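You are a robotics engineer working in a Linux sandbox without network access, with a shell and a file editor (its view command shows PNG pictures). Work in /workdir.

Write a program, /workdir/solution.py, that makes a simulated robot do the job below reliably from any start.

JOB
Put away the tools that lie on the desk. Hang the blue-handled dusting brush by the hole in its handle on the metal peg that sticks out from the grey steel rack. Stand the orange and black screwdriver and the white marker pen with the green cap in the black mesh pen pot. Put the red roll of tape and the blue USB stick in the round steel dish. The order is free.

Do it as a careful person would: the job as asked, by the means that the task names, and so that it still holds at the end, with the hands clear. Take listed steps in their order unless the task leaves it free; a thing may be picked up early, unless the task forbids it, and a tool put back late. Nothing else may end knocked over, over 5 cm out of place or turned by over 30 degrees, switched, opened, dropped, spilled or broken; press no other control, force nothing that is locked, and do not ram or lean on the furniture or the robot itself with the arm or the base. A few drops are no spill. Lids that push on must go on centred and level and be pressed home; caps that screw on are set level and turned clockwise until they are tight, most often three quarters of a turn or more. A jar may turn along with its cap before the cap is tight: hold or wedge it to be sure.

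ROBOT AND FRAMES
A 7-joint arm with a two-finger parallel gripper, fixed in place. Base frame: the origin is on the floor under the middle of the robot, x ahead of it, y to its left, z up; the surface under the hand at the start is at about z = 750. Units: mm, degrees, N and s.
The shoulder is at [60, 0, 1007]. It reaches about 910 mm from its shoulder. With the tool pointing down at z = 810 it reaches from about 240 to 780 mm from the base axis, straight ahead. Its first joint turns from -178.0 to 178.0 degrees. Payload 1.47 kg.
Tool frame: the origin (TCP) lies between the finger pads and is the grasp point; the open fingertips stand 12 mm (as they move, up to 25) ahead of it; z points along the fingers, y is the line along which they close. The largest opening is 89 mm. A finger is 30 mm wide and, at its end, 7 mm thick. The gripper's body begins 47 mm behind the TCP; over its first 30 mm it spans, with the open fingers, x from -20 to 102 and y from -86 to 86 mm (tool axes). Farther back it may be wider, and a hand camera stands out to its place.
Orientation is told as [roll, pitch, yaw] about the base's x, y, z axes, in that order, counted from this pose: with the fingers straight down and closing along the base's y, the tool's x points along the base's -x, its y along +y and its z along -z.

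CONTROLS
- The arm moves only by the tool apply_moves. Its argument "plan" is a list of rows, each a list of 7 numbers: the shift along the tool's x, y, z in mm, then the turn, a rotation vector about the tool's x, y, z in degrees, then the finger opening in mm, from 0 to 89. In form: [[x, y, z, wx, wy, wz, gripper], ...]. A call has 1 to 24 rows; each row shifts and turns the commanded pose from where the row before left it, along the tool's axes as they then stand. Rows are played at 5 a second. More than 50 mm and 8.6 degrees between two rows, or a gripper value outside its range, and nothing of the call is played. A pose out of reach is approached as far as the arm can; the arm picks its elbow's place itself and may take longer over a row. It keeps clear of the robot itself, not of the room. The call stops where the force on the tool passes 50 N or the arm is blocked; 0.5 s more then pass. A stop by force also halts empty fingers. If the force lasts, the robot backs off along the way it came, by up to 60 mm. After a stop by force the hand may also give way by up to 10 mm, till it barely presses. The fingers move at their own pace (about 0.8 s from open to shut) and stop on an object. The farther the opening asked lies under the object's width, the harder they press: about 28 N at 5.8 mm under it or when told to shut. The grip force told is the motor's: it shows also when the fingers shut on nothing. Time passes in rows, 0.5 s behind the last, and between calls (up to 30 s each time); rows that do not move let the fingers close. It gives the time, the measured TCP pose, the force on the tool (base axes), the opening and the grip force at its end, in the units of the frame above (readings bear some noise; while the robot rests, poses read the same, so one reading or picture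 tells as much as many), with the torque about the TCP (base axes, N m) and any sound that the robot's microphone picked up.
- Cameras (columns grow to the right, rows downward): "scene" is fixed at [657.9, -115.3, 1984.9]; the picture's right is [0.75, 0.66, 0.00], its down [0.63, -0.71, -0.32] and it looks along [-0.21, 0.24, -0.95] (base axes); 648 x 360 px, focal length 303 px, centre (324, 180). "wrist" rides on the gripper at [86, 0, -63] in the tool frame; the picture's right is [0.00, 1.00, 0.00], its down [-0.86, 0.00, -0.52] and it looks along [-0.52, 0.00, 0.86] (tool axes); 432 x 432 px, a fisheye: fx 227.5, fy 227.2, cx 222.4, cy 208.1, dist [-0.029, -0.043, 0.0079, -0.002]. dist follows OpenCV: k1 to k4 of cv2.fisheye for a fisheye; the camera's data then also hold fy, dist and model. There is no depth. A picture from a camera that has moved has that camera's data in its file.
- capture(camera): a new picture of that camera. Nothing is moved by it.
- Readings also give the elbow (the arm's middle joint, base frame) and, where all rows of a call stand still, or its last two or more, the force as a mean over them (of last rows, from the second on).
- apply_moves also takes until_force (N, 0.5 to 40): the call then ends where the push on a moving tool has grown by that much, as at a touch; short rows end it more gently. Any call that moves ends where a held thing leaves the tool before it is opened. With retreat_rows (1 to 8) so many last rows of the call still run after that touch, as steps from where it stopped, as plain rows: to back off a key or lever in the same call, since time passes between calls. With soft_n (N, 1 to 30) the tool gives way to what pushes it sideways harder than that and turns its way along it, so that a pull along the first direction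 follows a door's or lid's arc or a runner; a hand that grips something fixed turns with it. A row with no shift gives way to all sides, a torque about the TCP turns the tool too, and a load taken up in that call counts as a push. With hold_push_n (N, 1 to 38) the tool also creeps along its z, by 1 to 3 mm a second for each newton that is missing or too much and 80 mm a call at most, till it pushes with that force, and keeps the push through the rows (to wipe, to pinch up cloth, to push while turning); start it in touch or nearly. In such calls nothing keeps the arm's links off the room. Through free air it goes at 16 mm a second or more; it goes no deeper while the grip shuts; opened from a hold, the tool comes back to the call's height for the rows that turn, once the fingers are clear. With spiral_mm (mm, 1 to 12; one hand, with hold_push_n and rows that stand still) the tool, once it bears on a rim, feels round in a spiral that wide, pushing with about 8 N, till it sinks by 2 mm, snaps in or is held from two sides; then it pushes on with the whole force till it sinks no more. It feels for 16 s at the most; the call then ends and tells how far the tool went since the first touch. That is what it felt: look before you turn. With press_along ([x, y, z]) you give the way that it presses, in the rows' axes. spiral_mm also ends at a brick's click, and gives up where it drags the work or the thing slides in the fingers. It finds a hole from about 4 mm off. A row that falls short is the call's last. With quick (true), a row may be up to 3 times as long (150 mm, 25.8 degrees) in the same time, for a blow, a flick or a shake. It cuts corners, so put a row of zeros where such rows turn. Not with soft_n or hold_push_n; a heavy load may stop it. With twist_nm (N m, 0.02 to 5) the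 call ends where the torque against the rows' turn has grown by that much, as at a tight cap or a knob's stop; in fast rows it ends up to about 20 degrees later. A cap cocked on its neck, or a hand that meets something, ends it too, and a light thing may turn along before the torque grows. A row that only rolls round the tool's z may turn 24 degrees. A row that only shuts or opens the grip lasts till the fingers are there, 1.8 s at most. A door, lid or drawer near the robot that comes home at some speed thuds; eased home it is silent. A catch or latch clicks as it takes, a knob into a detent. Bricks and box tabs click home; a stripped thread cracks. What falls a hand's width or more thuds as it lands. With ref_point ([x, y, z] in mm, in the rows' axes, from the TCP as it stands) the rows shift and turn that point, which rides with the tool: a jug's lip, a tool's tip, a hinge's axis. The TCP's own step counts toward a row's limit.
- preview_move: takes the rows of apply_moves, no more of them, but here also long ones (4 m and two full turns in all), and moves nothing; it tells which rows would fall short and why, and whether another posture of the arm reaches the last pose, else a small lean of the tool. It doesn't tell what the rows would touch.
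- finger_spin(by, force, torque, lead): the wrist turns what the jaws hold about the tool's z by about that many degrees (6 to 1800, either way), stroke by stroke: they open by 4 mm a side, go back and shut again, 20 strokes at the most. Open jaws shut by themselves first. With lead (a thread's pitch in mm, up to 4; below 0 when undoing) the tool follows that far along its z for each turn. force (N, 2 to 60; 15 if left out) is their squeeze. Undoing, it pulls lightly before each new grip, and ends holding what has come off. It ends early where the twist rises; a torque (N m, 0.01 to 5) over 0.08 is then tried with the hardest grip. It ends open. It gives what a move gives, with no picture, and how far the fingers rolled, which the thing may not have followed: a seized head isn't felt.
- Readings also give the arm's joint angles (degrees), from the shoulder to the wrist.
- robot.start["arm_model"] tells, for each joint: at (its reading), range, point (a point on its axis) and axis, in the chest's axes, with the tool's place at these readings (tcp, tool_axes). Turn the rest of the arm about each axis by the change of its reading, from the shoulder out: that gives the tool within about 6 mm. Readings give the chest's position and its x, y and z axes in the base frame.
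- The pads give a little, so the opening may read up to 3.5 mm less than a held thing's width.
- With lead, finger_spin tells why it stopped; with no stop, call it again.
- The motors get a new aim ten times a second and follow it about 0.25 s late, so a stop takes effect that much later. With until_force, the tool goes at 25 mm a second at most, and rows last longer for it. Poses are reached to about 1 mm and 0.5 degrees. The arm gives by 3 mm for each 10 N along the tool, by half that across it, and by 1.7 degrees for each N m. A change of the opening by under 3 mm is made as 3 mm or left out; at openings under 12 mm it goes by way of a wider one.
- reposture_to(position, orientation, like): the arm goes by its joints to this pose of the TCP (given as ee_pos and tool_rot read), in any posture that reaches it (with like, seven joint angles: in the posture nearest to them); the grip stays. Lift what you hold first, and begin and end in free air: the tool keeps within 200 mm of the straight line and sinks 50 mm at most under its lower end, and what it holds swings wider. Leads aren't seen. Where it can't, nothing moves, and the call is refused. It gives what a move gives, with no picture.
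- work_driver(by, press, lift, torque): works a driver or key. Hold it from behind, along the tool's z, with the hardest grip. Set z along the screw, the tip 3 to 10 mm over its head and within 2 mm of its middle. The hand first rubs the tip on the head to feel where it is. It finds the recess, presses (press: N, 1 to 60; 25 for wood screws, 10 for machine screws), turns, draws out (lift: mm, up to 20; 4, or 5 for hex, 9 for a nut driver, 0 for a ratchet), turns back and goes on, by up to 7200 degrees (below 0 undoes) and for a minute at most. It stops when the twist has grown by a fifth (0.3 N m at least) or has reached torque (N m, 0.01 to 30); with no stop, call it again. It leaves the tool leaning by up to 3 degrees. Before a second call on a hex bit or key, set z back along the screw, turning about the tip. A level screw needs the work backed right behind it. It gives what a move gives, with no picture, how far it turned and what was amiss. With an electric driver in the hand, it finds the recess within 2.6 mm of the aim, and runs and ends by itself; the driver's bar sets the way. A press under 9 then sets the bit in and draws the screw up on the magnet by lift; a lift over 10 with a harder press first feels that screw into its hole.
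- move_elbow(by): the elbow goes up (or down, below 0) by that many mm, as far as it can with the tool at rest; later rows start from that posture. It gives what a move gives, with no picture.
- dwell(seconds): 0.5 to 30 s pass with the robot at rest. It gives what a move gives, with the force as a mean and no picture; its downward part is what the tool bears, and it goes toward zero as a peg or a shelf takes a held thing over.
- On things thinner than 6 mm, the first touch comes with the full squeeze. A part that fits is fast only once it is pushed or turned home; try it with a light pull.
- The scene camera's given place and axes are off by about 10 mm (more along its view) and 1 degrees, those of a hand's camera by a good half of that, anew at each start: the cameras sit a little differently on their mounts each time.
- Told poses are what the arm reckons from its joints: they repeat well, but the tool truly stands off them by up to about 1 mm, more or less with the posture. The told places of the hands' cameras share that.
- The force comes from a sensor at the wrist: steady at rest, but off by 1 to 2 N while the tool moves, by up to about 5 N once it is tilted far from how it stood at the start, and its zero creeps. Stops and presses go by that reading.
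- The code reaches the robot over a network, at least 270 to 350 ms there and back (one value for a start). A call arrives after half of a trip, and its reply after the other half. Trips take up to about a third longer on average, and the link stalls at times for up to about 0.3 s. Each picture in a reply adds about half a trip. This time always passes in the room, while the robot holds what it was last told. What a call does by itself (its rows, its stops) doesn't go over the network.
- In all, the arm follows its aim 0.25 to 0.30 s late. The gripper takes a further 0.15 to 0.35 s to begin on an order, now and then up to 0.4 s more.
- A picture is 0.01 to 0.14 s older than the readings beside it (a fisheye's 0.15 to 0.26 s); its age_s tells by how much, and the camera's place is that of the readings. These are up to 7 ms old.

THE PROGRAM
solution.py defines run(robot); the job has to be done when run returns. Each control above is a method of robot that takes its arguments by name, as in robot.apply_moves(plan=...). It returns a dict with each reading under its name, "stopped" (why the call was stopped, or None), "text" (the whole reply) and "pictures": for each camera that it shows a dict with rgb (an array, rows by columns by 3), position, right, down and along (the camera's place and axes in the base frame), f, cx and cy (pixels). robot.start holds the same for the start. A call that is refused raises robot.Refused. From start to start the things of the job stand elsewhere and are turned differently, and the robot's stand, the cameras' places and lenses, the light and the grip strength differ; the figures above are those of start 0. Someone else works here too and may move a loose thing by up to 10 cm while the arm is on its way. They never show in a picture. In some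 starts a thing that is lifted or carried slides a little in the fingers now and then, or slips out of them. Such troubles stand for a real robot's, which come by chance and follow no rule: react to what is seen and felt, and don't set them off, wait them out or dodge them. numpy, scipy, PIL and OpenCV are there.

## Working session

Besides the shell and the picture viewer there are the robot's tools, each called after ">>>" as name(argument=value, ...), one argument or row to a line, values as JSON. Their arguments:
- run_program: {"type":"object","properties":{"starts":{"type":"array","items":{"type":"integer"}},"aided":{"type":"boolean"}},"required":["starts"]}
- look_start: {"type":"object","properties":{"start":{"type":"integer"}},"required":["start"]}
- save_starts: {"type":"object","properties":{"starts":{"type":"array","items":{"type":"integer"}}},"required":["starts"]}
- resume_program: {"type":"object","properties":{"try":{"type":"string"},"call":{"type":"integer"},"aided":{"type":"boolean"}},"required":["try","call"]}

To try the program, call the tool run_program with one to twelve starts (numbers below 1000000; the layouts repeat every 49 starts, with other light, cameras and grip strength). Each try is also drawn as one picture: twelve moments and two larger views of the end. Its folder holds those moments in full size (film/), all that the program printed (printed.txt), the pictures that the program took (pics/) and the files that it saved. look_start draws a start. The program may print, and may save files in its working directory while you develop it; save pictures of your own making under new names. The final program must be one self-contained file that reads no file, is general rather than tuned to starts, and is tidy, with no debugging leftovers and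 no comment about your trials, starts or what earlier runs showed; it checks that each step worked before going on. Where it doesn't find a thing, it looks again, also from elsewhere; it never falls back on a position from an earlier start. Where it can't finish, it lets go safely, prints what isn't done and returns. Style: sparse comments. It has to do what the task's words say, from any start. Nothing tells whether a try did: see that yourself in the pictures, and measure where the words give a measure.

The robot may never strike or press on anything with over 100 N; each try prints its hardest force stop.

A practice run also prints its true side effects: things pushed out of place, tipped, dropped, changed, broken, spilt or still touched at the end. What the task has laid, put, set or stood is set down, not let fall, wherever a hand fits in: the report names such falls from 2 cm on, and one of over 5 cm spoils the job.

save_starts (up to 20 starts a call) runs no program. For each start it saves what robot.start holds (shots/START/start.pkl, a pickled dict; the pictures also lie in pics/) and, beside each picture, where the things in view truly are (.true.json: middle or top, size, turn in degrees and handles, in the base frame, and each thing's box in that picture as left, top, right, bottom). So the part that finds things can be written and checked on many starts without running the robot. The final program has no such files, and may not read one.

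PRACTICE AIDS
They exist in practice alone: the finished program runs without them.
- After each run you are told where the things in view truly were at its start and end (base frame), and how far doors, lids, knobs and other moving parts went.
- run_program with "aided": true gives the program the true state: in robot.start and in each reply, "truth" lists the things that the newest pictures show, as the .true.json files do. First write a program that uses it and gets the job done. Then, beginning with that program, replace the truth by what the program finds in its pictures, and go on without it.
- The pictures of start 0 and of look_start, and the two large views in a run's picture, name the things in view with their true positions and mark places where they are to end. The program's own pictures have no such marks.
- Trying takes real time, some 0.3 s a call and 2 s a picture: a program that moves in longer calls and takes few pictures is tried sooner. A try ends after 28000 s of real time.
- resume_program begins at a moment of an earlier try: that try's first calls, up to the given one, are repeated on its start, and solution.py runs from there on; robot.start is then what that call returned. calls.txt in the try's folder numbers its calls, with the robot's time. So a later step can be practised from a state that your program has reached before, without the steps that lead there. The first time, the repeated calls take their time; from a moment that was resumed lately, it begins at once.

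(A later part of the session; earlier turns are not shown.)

View /workdir/v/m_scene.png

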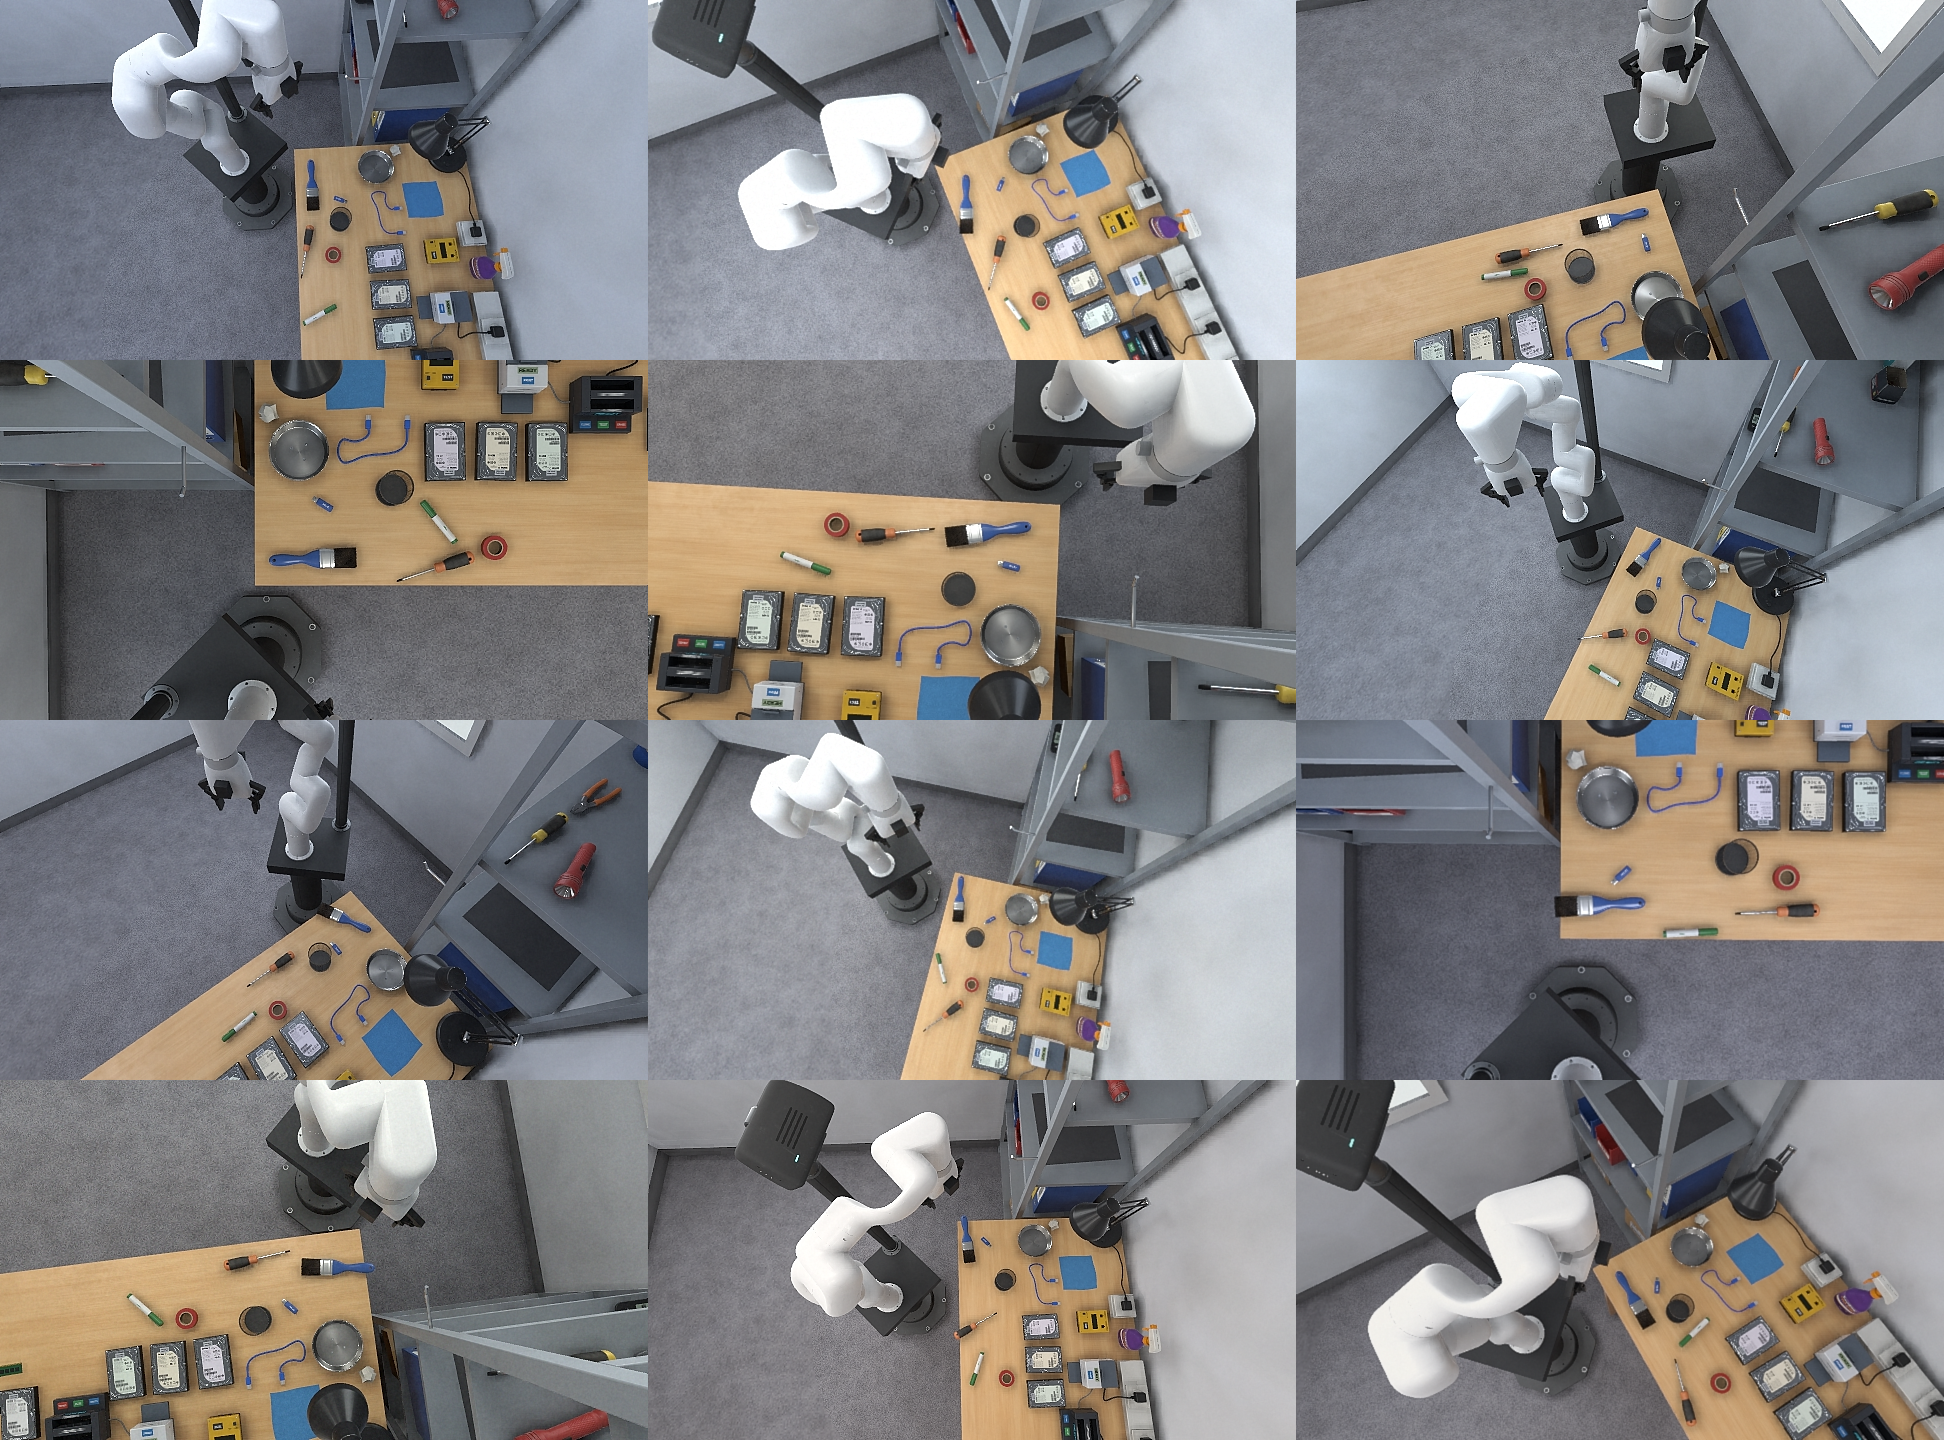

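View /workdir/v/m_wrist.png

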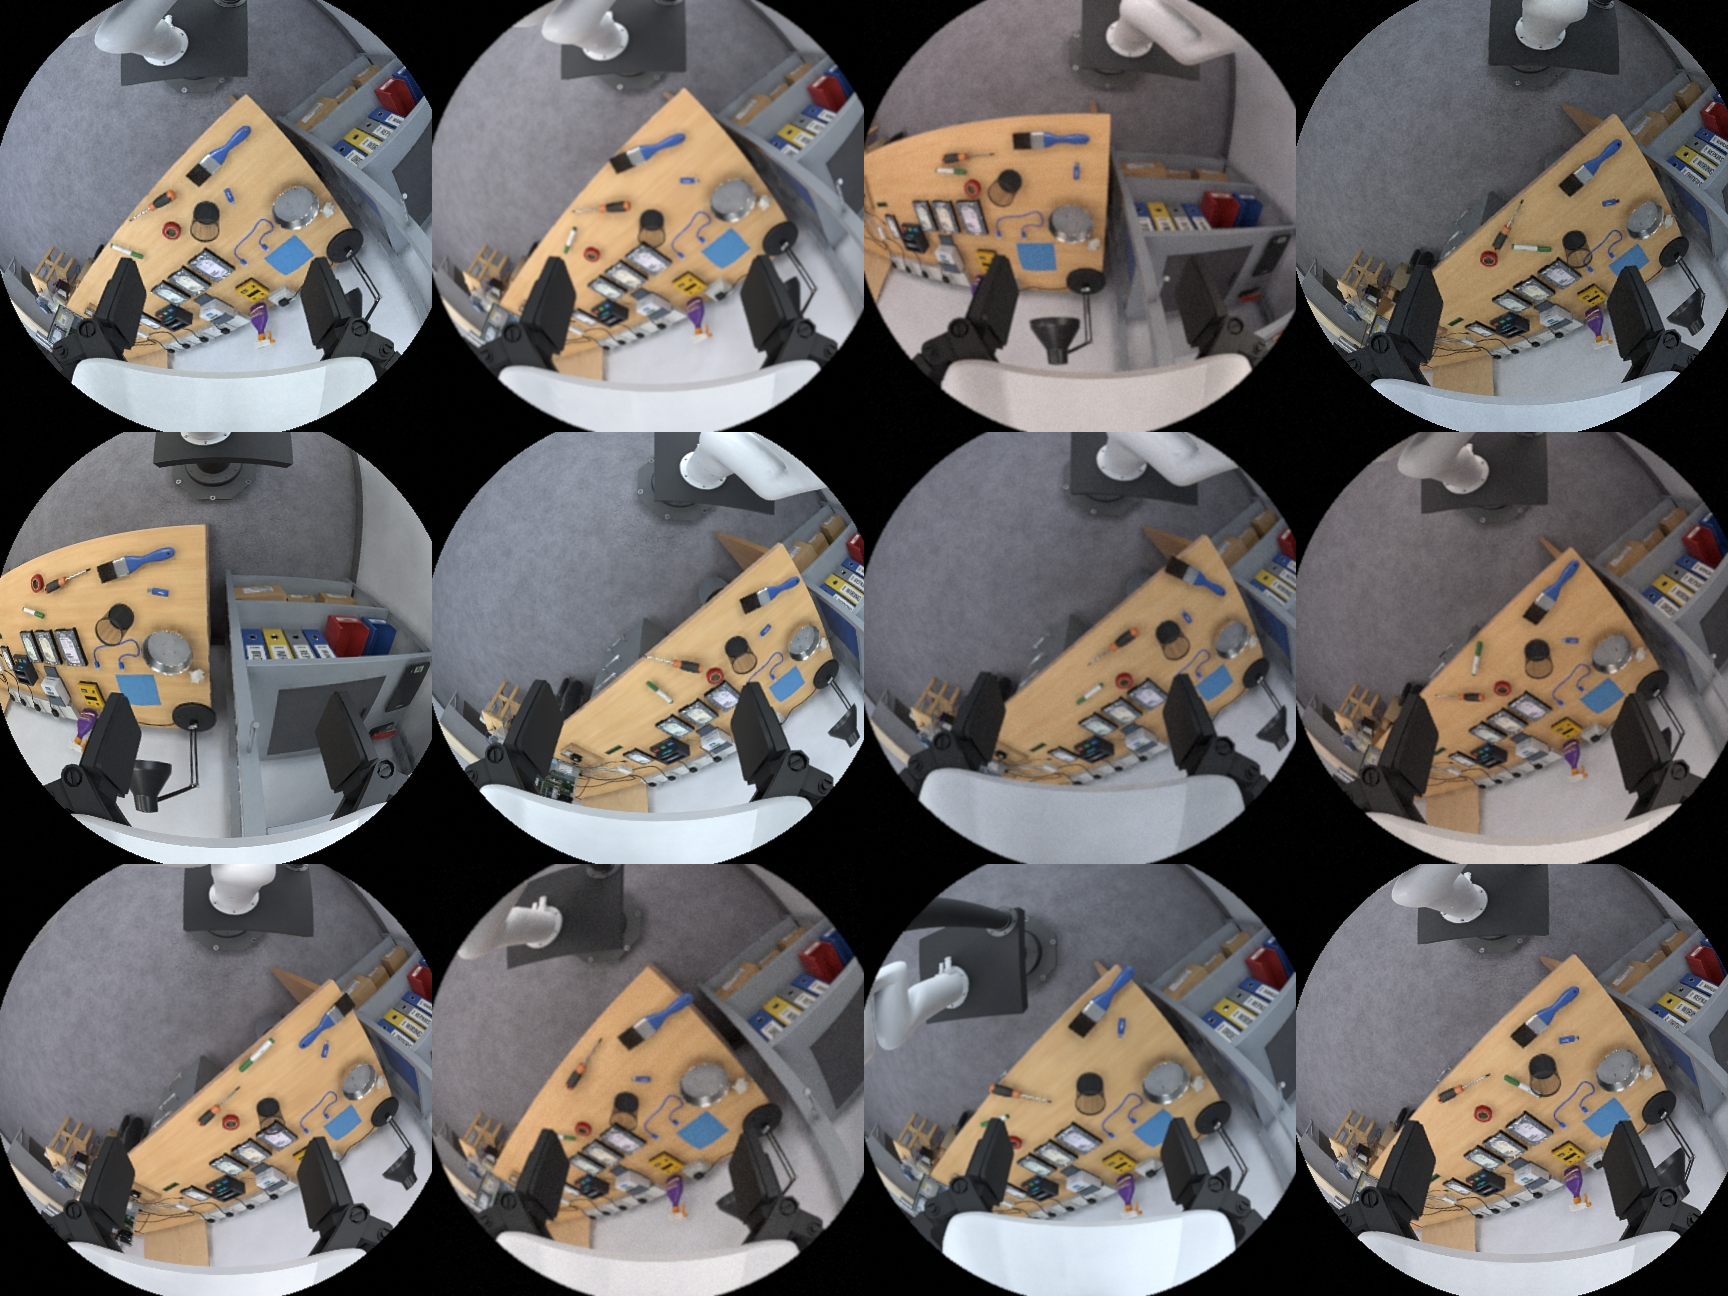

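```bash
cd /workdir; cat > t2.py <<'E'
import pickle,numpy as np
from scipy.spatial.transform import Rotation as Rot
np.set_printoptions(precision=3,suppress=True,linewidth=200)
for s in range(0,40,2):
    d=pickle.load(open(f'shots/{s}/start.pkl','rb'))
    R=Rot.from_euler('xyz',d['tool_rot'],degrees=True).as_matrix()@np.diag([-1,1,-1])
    w=d['pictures']['wrist']
    print(s,d['ee_pos'],d['tool_rot'],d['joint angles'],R.T@(w['position']-d['ee_pos']),R.T@w['along'],R.T@w['right'])
E
python3 t2.py
mkdir -p src; cat > src/base0.py <<'E'
import numpy as np, cv2, pickle, time
from scipy.spatial.transform import Rotation as Rot
np.set_printoptions(precision=2,suppress=True,linewidth=200)
FLIP=np.diag([-1.,1,-1]); Z=np.array([0,0,1.])
def unit(v):
    v=np.asarray(v,float); return v/np.linalg.norm(v)
def rot(axis,deg): return Rot.from_rotvec(unit(axis)*np.radians(deg)).as_matrix()
def pose(r): return np.array(r['ee_pos'],float),Rot.from_euler('xyz',r['tool_rot'],degrees=True).as_matrix()@FLIP
def frame(z,xh):
    z=unit(z); x=unit(np.asarray(xh,float)-z*np.dot(xh,z)); return np.c_[x,np.cross(z,x),z]
def hd(a): return np.array([np.cos(np.radians(a)),np.sin(np.radians(a)),0])
class Arm:
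    def __init__(s,robot):
        s.robot=robot; s.r=robot.start; s.grip=89; s.log=[]
        print({k:type(v).__name__ for k,v in s.r.items()})
    def rows(s,wps,step=45,turn=8):
        p,R=pose(s.r); out=[]
        for p1,R1 in wps:
            p1=np.asarray(p1,float)
            rv=Rot.from_matrix(R.T@R1).as_rotvec()
            n=int(max(1,np.ceil(np.linalg.norm(p1-p)/step),np.ceil(np.degrees(np.linalg.norm(rv))/turn)))
            d=(p1-p)/n
            for i in range(n):
                out.append([*map(float,R.T@d),*map(float,np.degrees(rv)/n),float(s.grip)])
                R=R@Rot.from_rotvec(rv/n).as_matrix()
            p=p1
        return out
    def go(s,*wps,step=45,turn=8,**kw):
        rows=s.rows(wps,step,turn)
        for i in range(0,len(rows),24):
            s.r=s.robot.apply_moves(plan=rows[i:i+24],**kw)
            if s.r['stopped']: print('STOP',s.r['stopped']); break
        p,R=pose(s.r)
        print('t',s.r['time'],'p',p,'err',p-wps[-1][0],'rot %.2f'%np.degrees(Rot.from_matrix(R.T@wps[-1][1]).magnitude()),'q',s.r['joint angles'],'F',s.r['contact_force'],'w',s.r['grip_width'],list(s.r.get('pictures',{})))
        return s.r
    def close(s,w):
        s.grip=w; s.r=s.robot.apply_moves(plan=[[0,0,0,0,0,0,w]]*2); print('grip',s.r['grip_width'],s.r['finger_force'],s.r['contact_force'],s.r['torque'],s.r['ee_pos'])
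    def snap(s,cam='wrist',tag=''):
        r=s.robot.capture(camera=cam); s.log.append((tag,cam,{k:v for k,v in r.items()},s.r['ee_pos'],s.r['tool_rot'])); return r
    def save(s): pickle.dump(s.log,open('log.pkl','wb'))
E
cat > src/e1.py <<'E'
def run(robot):
    a=Arm(robot)
    p,R=pose(a.r)
    D=lambda yaw: rot(Z,yaw)@FLIP
    a.snap(tag='s')
    t=time.time()
    print(robot.preview_move(plan=a.rows([([400,100,1100],D(-60))],1000,1000))['text'],time.time()-t)
    r=a.go(([400,100,1100],D(-60))); print(r['text']); r=a.snap(); print(r['text'])
    a.go(([450,50,1050],D(-135))); a.snap()
    a.go(([350,170,900],D(-135))); a.snap()
    a.go(([350,170,900],D(-225))); a.snap()
    a.go(([380,150,830],D(-225))); a.snap()
    a.go(([500,0,950],D(-225))); a.snap()
    a.go(([520,-30,860],D(-225))); a.snap()
    a.go(([680,-120,900],D(-180))); a.snap()
    a.go(([500,150,1000],D(-135))); a.snap()
    v=hd(45);u=hd(-45);peg=np.array([332,446,1124.])
    a.go((peg-170*v+40*Z+60*u,frame(v-0.6*Z-0.3*u,Z))); a.snap()
    a.go((peg-100*v-30*Z+80*u,frame(v-0.1*Z-0.6*u,Z))); a.snap()
    a.go((peg-60*v-50*Z+90*u,frame(v-0.0*Z-1.2*u,Z))); a.snap()
    a.go((peg-100*v-80*Z+30*u,frame(v-0.3*u,Z))); a.snap()
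    a.go((peg-90*v-80*Z,frame(v,Z))); a.snap(); a.snap('scene')
    a.save()
E
cat src/base0.py src/e1.py > solution.py
```

```text
0 [282.3, 150.9, 1281.7] [0.0, -0.1, 0.2] [58.4, -25.1, -13.5, 85.1, -6.6, 119.2, -137.2] [ 85.888  -0.1   -64.65 ] [-0.519  0.     0.855] [-0.     1.    -0.001]
2 [304.9, -100.4, 1314.2] [0.1, 0.0, 0.0] [-38.9, -19.7, 9.6, 74.2, 4.1, 125.3, 152.5] [ 85.7     0.513 -64.599] [-0.518 -0.     0.855] [0.001 1.    0.001]
4 [412.4, 40.9, 1249.6] [0.0, 0.0, -0.1] [91.1, -30.7, -49.7, 80.9, -26.1, 117.5, -146.9] [ 85.8    0.05 -64.5 ] [-0.517  0.001  0.856] [0.002 1.    0.001]
6 [309.2, -83.8, 1271.0] [0.0, 0.0, 0.1] [-41.4, -27.4, 12.3, 89.1, 6.3, 117.6, 152.4] [ 86.5     0.051 -64.5  ] [-0.517 -0.001  0.856] [0.    1.    0.002]
8 [318.0, -36.9, 1288.1] [0.1, -0.1, -0.1] [90.2, -45.9, -32.2, 79.8, -33.6, 136.1, -139.0] [ 86.586  -0.538 -64.652] [-0.516 -0.     0.857] [0.002 1.    0.001]
10 [89.9, 381.1, 1237.8] [0.0, 0.0, 0.0] [84.7, -9.3, 0.7, 81.3, 0.1, 108.0, -94.6] [ 86.3  -0.3 -64.1] [-0.518 -0.     0.855] [0.001 1.    0.001]
12 [348.6, -177.9, 1238.9] [0.0, 0.0, -0.1] [-37.0, -17.3, 3.8, 88.5, 1.2, 108.7, 147.1] [ 85.9    0.15 -64.5 ] [-0.518 -0.001  0.855] [0.001 1.    0.002]
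14 [230.7, 222.4, 1287.1] [0.0, 0.0, 0.1] [47.6, -21.2, 3.0, 81.9, 1.2, 119.2, -129.1] [ 85.999   0.65  -64.5  ] [-0.517 -0.     0.856] [-0.001  1.    -0.001]
16 [320.7, -10.6, 1318.0] [0.0, -0.2, 0.2] [89.2, -36.2, -35.0, 70.2, -29.7, 136.5, -143.0] [ 85.876   0.101 -64.4  ] [-0.517 -0.     0.856] [-0.002  1.    -0.001]
18 [154.7, 280.1, 1306.7] [0.0, -0.1, 0.0] [69.4, -15.4, 1.3, 72.8, 0.3, 122.6, -109.1] [ 85.987  -0.3   -64.65 ] [-0.516  0.001  0.857] [ 0.001  1.    -0.   ]
20 [177.2, 370.7, 1241.8] [0.1, 0.0, 0.0] [69.1, -7.6, 2.9, 78.7, 0.5, 108.8, -107.9] [ 86.7    -0.487 -64.601] [-0.516 -0.001  0.857] [0.    1.    0.002]
22 [318.4, -33.4, 1284.8] [0.0, 0.0, 0.0] [90.7, -46.5, -32.1, 80.8, -33.6, 135.8, -138.0] [ 85.7  -0.6 -64.4] [-0.517  0.001  0.856] [ 0.001  1.    -0.001]
24 [382.9, -83.6, 1238.4] [0.1, 0.0, 0.0] [-100.9, -38.6, 44.3, 86.9, 30.0, 119.3, 132.1] [ 85.8    -0.686 -65.101] [-0.516 -0.     0.856] [0.001 1.    0.001]
26 [235.4, 217.2, 1274.5] [0.0, 0.0, 0.0] [49.9, -23.1, 0.6, 86.2, 0.3, 117.0, -129.4] [ 86.4  -0.5 -64.4] [-0.517  0.001  0.856] [ 0.002  1.    -0.001]
28 [287.4, 142.0, 1310.3] [0.1, -0.1, 0.0] [56.9, -20.6, -14.4, 75.3, -6.1, 124.5, -140.1] [ 86.187  -0.287 -64.751] [-0.516 -0.001  0.856] [0.    1.    0.001]
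30 [399.2, 59.9, 1240.5] [0.0, -0.1, 0.0] [93.2, -34.3, -46.3, 85.2, -27.3, 117.1, -141.0] [ 86.488  -0.1   -64.351] [-0.516 -0.001  0.857] [0.    1.    0.001]
32 [230.1, 316.5, 1262.3] [-0.1, 0.0, 0.1] [55.9, -10.5, 4.7, 77.6, 0.9, 113.0, -119.3] [ 86.899   0.538 -65.101] [-0.517  0.001  0.856] [ 0.001  1.    -0.001]
34 [181.7, 411.7, 1194.1] [0.0, 0.0, 0.0] [71.9, -4.3, 1.5, 84.0, 0.1, 100.3, -106.6] [ 86.7   0.3 -64.3] [-0.518  0.001  0.855] [ 0.001  1.    -0.   ]
36 [391.2, 13.1, 1214.6] [0.1, 0.1, 0.2] [87.2, -42.4, -43.1, 93.5, -30.9, 116.6, -142.5] [ 86.614  -0.085 -64.549] [-0.517 -0.     0.856] [-0.     1.     0.001]
38 [307.2, 89.5, 1278.0] [0.0, 0.0, 0.0] [74.1, -31.8, -26.5, 86.1, -16.1, 121.8, -137.4] [ 85.9  -0.3 -64.1] [-0.519  0.     0.855] [ 0.  1. -0.]
```

>>> run_program(
  starts=[0],
  aided=true,
)

```text
start 0: the program ran to its end; ended at 38 s after 31 calls; force stops 0; side effects: none; picture: runs/004_start0/film.png
truly, at the start (base frame, mm): dusting brush middle [382.0, 142.0, 758.0], turned -45.0 degrees; rack peg top [332.0, 446.0, 1124.0], turned -45.0 degrees; cross screwdriver middle [547.0, -75.0, 765.0], turned -57.0 degrees; pen pot middle [568.0, 102.0, 799.0], turned -159.0 degrees; marker pen middle [740.0, -209.0, 759.0], turned 69.0 degrees; insulating tape middle [635.0, -15.0, 759.0], turned 80.0 degrees; steel parts dish middle [534.0, 371.0, 771.0], turned -45.0 degrees; usb stick middle [513.0, 173.0, 754.0], turned 22.0 degrees
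truly, at the end (base frame, mm): dusting brush middle [382.0, 142.0, 758.0], turned -45.0 degrees; rack peg top [332.0, 446.0, 1124.0], turned -45.0 degrees; cross screwdriver middle [547.0, -75.0, 765.0], turned -57.0 degrees; pen pot middle [568.0, 102.0, 799.0], turned -159.0 degrees; marker pen middle [740.0, -209.0, 759.0], turned 69.0 degrees; insulating tape middle [635.0, -15.0, 759.0], turned 80.0 degrees; steel parts dish middle [534.0, 371.0, 771.0], turned -45.0 degrees; usb stick middle [513.0, 173.0, 754.0], turned 22.0 degrees; flat screwdriver middle [311.0, 637.0, 1295.0], turned -45.0 degrees; paper ball middle [548.0, 496.0, 768.0]; torch middle [389.0, 714.0, 1302.0], turned -33.0 degrees
truly, parts that move: label print button slides from 0 (shut) to 2 (open) mm: -0 at the start, -0 to -0 on the way, -0 at the end
position': 'list', 'chest axes': 'list', 'truth': 'list', 'pictures': 'dict', 'arm_model': 'dict'}
every row is in reach 0.2320542335510254
t 3.4 p [ 399.7   99.8 1099.4] err [-0.3 -0.2 -0.6] rot 0.25 q [40.3, -25.1, -18.2, 118.0, -7.8, 86.2, -95.7] F [-0.1, 0.0, -0.2] w 88.7 []
time: 3.4
ee_pos: [399.7, 99.8, 1099.4]
tool_rot: [-0.2, -0.1, -60.1]
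contact_force: [-0.1, 0.0, -0.2]
torque: [0.02, -0.02, 0.0]
grip_width: 88.7
finger_force: 0.0
joint angles: [40.3, -25.1, -18.2, 118.0, -7.8, 86.2, -95.7]
elbow: [9.9, -64.0, 1293.1]
joints allow a turn about the tool's z of: [290.0, -140.0]
chest position: [0.1, 0.0, 1007.0]
chest axes: [[1.0, 0.0, 0.0], [0.0, 1.0, 0.0], [0.0, 0.0, 1.0]]
taken
t 6.7 p [ 450.3   49.8 1051. ] err [ 0.3 -0.2  1. ] rot 0.37 q [24.5, -17.5, -15.0, 120.3, -4.3, 76.5, -33.6] F [0.1, -0.1, -0.1] w 88.7 []
t 8.9 p [349.3 169.6 900.2] err [-0.7 -0.4  0.2] rot 0.55 q [33.3, -21.1, -2.8, 149.5, -1.5, 51.8, -13.9] F [-0.2, -0.2, -0.2] w 88.7 []
t 12.6 p [350.3 169.5 900.2] err [ 0.3 -0.5  0.2] rot 0.47 q [18.0, -21.7, 11.9, 149.7, 5.9, 51.5, 70.8] F [-0.2, -0.1, -0.1] w 88.7 []
t 14.3 p [380.1 150.  830.4] err [0.1 0.  0.4] rot 0.52 q [14.6, -8.1, 10.9, 150.9, 2.1, 37.5, 68.7] F [-0.2, -0.3, -0.1] w 88.7 []
t 16.7 p [499.5  -0.3 949.3] err [-0.5 -0.3 -0.7] rot 0.10 q [3.3, -4.6, -3.2, 125.2, -0.4, 59.4, 45.2] F [0.1, -0.5, -0.1] w 88.7 []
t 18.6 p [520.5 -29.4 859.9] err [ 0.5  0.6 -0.1] rot 0.33 q [1.2, 7.0, -5.0, 127.5, 1.2, 45.7, 40.3] F [0.0, 0.1, 0.2] w 88.7 []
t 21.1 p [ 679.9 -119.8  901.5] err [-0.1  0.2  1.5] rot 0.47 q [-9.8, 34.7, -1.5, 79.6, 0.7, 65.4, -11.4] F [0.2, 0.0, -0.1] w 88.7 []
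t 24.8 p [ 501.3  149.9 1000.8] err [ 1.3 -0.1  0.8] rot 0.41 q [4.8, -2.0, 13.6, 113.6, 0.9, 68.3, -26.7] F [0.2, 0.0, 0.0] w 88.7 []
t 28.5 p [ 254.1  284.4 1163.8] err [-0.12  1.03 -0.2 ] rot 0.26 q [32.9, -69.7, 13.7, 158.2, 46.9, 38.4, -40.2] F [-0.4, 0.1, 0.1] w 88.7 []
t 30.8 p [ 317.9  318.3 1093.7] err [ 0.04 -0.42 -0.3 ] rot 0.33 q [67.8, -48.9, -25.0, 159.9, 113.8, 24.1, -138.4] F [-0.9, 0.0, 0.3] w 88.7 []
t 32.7 p [ 353.   340.3 1074.7] err [-0.21  0.37  0.7 ] rot 0.11 q [80.4, -28.5, -54.5, 148.0, 89.8, 57.3, -135.4] F [-0.6, 0.0, 0.2] w 88.7 []
t 35.1 p [ 281.9  354.3 1043.4] err [-0.6   0.22 -0.6 ] rot 0.00 q [59.4, -39.9, -4.1, 167.2, 171.3, 37.3, -175.7] F [-0.5, 0.2, 0.2] w 88.7 []
t 36.6 p [ 281.6  356.7 1043.9] err [ 13.24 -25.66  -0.1 ] rot 15.10 q [56.3, -39.6, 1.0, 167.0, 174.9, 37.5, -175.3] F [-0.6, 0.4, 0.3] w 88.7 []
```

```bash
cd /workdir; ls runs/004_start0 runs/004_start0/pics; cat runs/004_start0/calls.txt | head -20; head -5 runs/004_start0/printed.txt; cat > mo.py <<'E'
import sys,glob,cv2,numpy as np
# usage: mo.py out cols scale files...
out,cols,sc=sys.argv[1],int(sys.argv[2]),float(sys.argv[3])
ims=[]
for f in sys.argv[4:]:
    im=cv2.imread(f); im=cv2.resize(im,None,fx=sc,fy=sc,interpolation=cv2.INTER_CUBIC if sc>1 else cv2.INTER_AREA)
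    cv2.putText(im,f.split('/')[-1][:-4],(4,14),0,0.5,(0,255,255),1); ims.append(im)
H=max(i.shape[0] for i in ims);W=max(i.shape[1] for i in ims)
ims=[cv2.copyMakeBorder(i,0,H-i.shape[0],0,W-i.shape[1],0) for i in ims]
while len(ims)%cols: ims.append(np.zeros_like(ims[0]))
cv2.imwrite(out,np.vstack([np.hstack(ims[i:i+cols]) for i in range(0,len(ims),cols)]))
E
python3 mo.py v/a.png 3 1.5 $(ls runs/004_start0/pics/*wrist.png | sed -n 2,10p); python3 mo.py v/b.png 3 1.5 $(ls runs/004_start0/pics/*wrist.png | sed -n 11,20p)
```

```text
runs/004_start0:
calls.txt
film
film.png
log.pkl
pics
printed.txt
solution.py

runs/004_start0/pics:
000_scene.json
000_scene.png
000_wrist.json
000_wrist.png
001_wrist.json
001_wrist.png
004_wrist.json
004_wrist.png
007_wrist.json
007_wrist.png
009_wrist.json
009_wrist.png
012_wrist.json
012_wrist.png
014_wrist.json
014_wrist.png
016_wrist.json
016_wrist.png
019_wrist.json
019_wrist.png
021_wrist.json
021_wrist.png
024_wrist.json
024_wrist.png
026_wrist.json
026_wrist.png
029_wrist.json
029_wrist.png
031_wrist.json
031_wrist.png
033_wrist.json
033_wrist.png
036_wrist.json
036_wrist.png
037_scene.json
037_scene.png
1 0.2 s capture
2 0.7 s preview_move
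3 3.4 s apply_moves
4 3.7 s capture
5 6.7 s apply_moves
6 7.0 s capture
7 8.9 s apply_moves
8 9.2 s capture
9 12.6 s apply_moves
10 12.9 s capture
11 14.3 s apply_moves
12 14.6 s capture
13 16.7 s apply_moves
14 17.1 s capture
15 18.6 s apply_moves
16 18.9 s capture
17 21.1 s apply_moves
18 21.4 s capture
19 24.8 s apply_moves
20 25.1 s capture
{'stopped': 'NoneType', 'text': 'str', 'time': 'float', 'ee_pos': 'list', 'tool_rot': 'list', 'contact_force': 'list', 'torque': 'list', 'grip_width': 'float', 'finger_force': 'float', 'joint angles': 'list', 'elbow': 'list', 'chest position': 'list', 'chest axes': 'list', 'truth': 'list', 'pictures': 'dict', 'arm_model': 'dict'}
every row is in reach 0.2320542335510254
t 3.4 p [ 399.7   99.8 1099.4] err [-0.3 -0.2 -0.6] rot 0.25 q [40.3, -25.1, -18.2, 118.0, -7.8, 86.2, -95.7] F [-0.1, 0.0, -0.2] w 88.7 []
time: 3.4
ee_pos: [399.7, 99.8, 1099.4]
```

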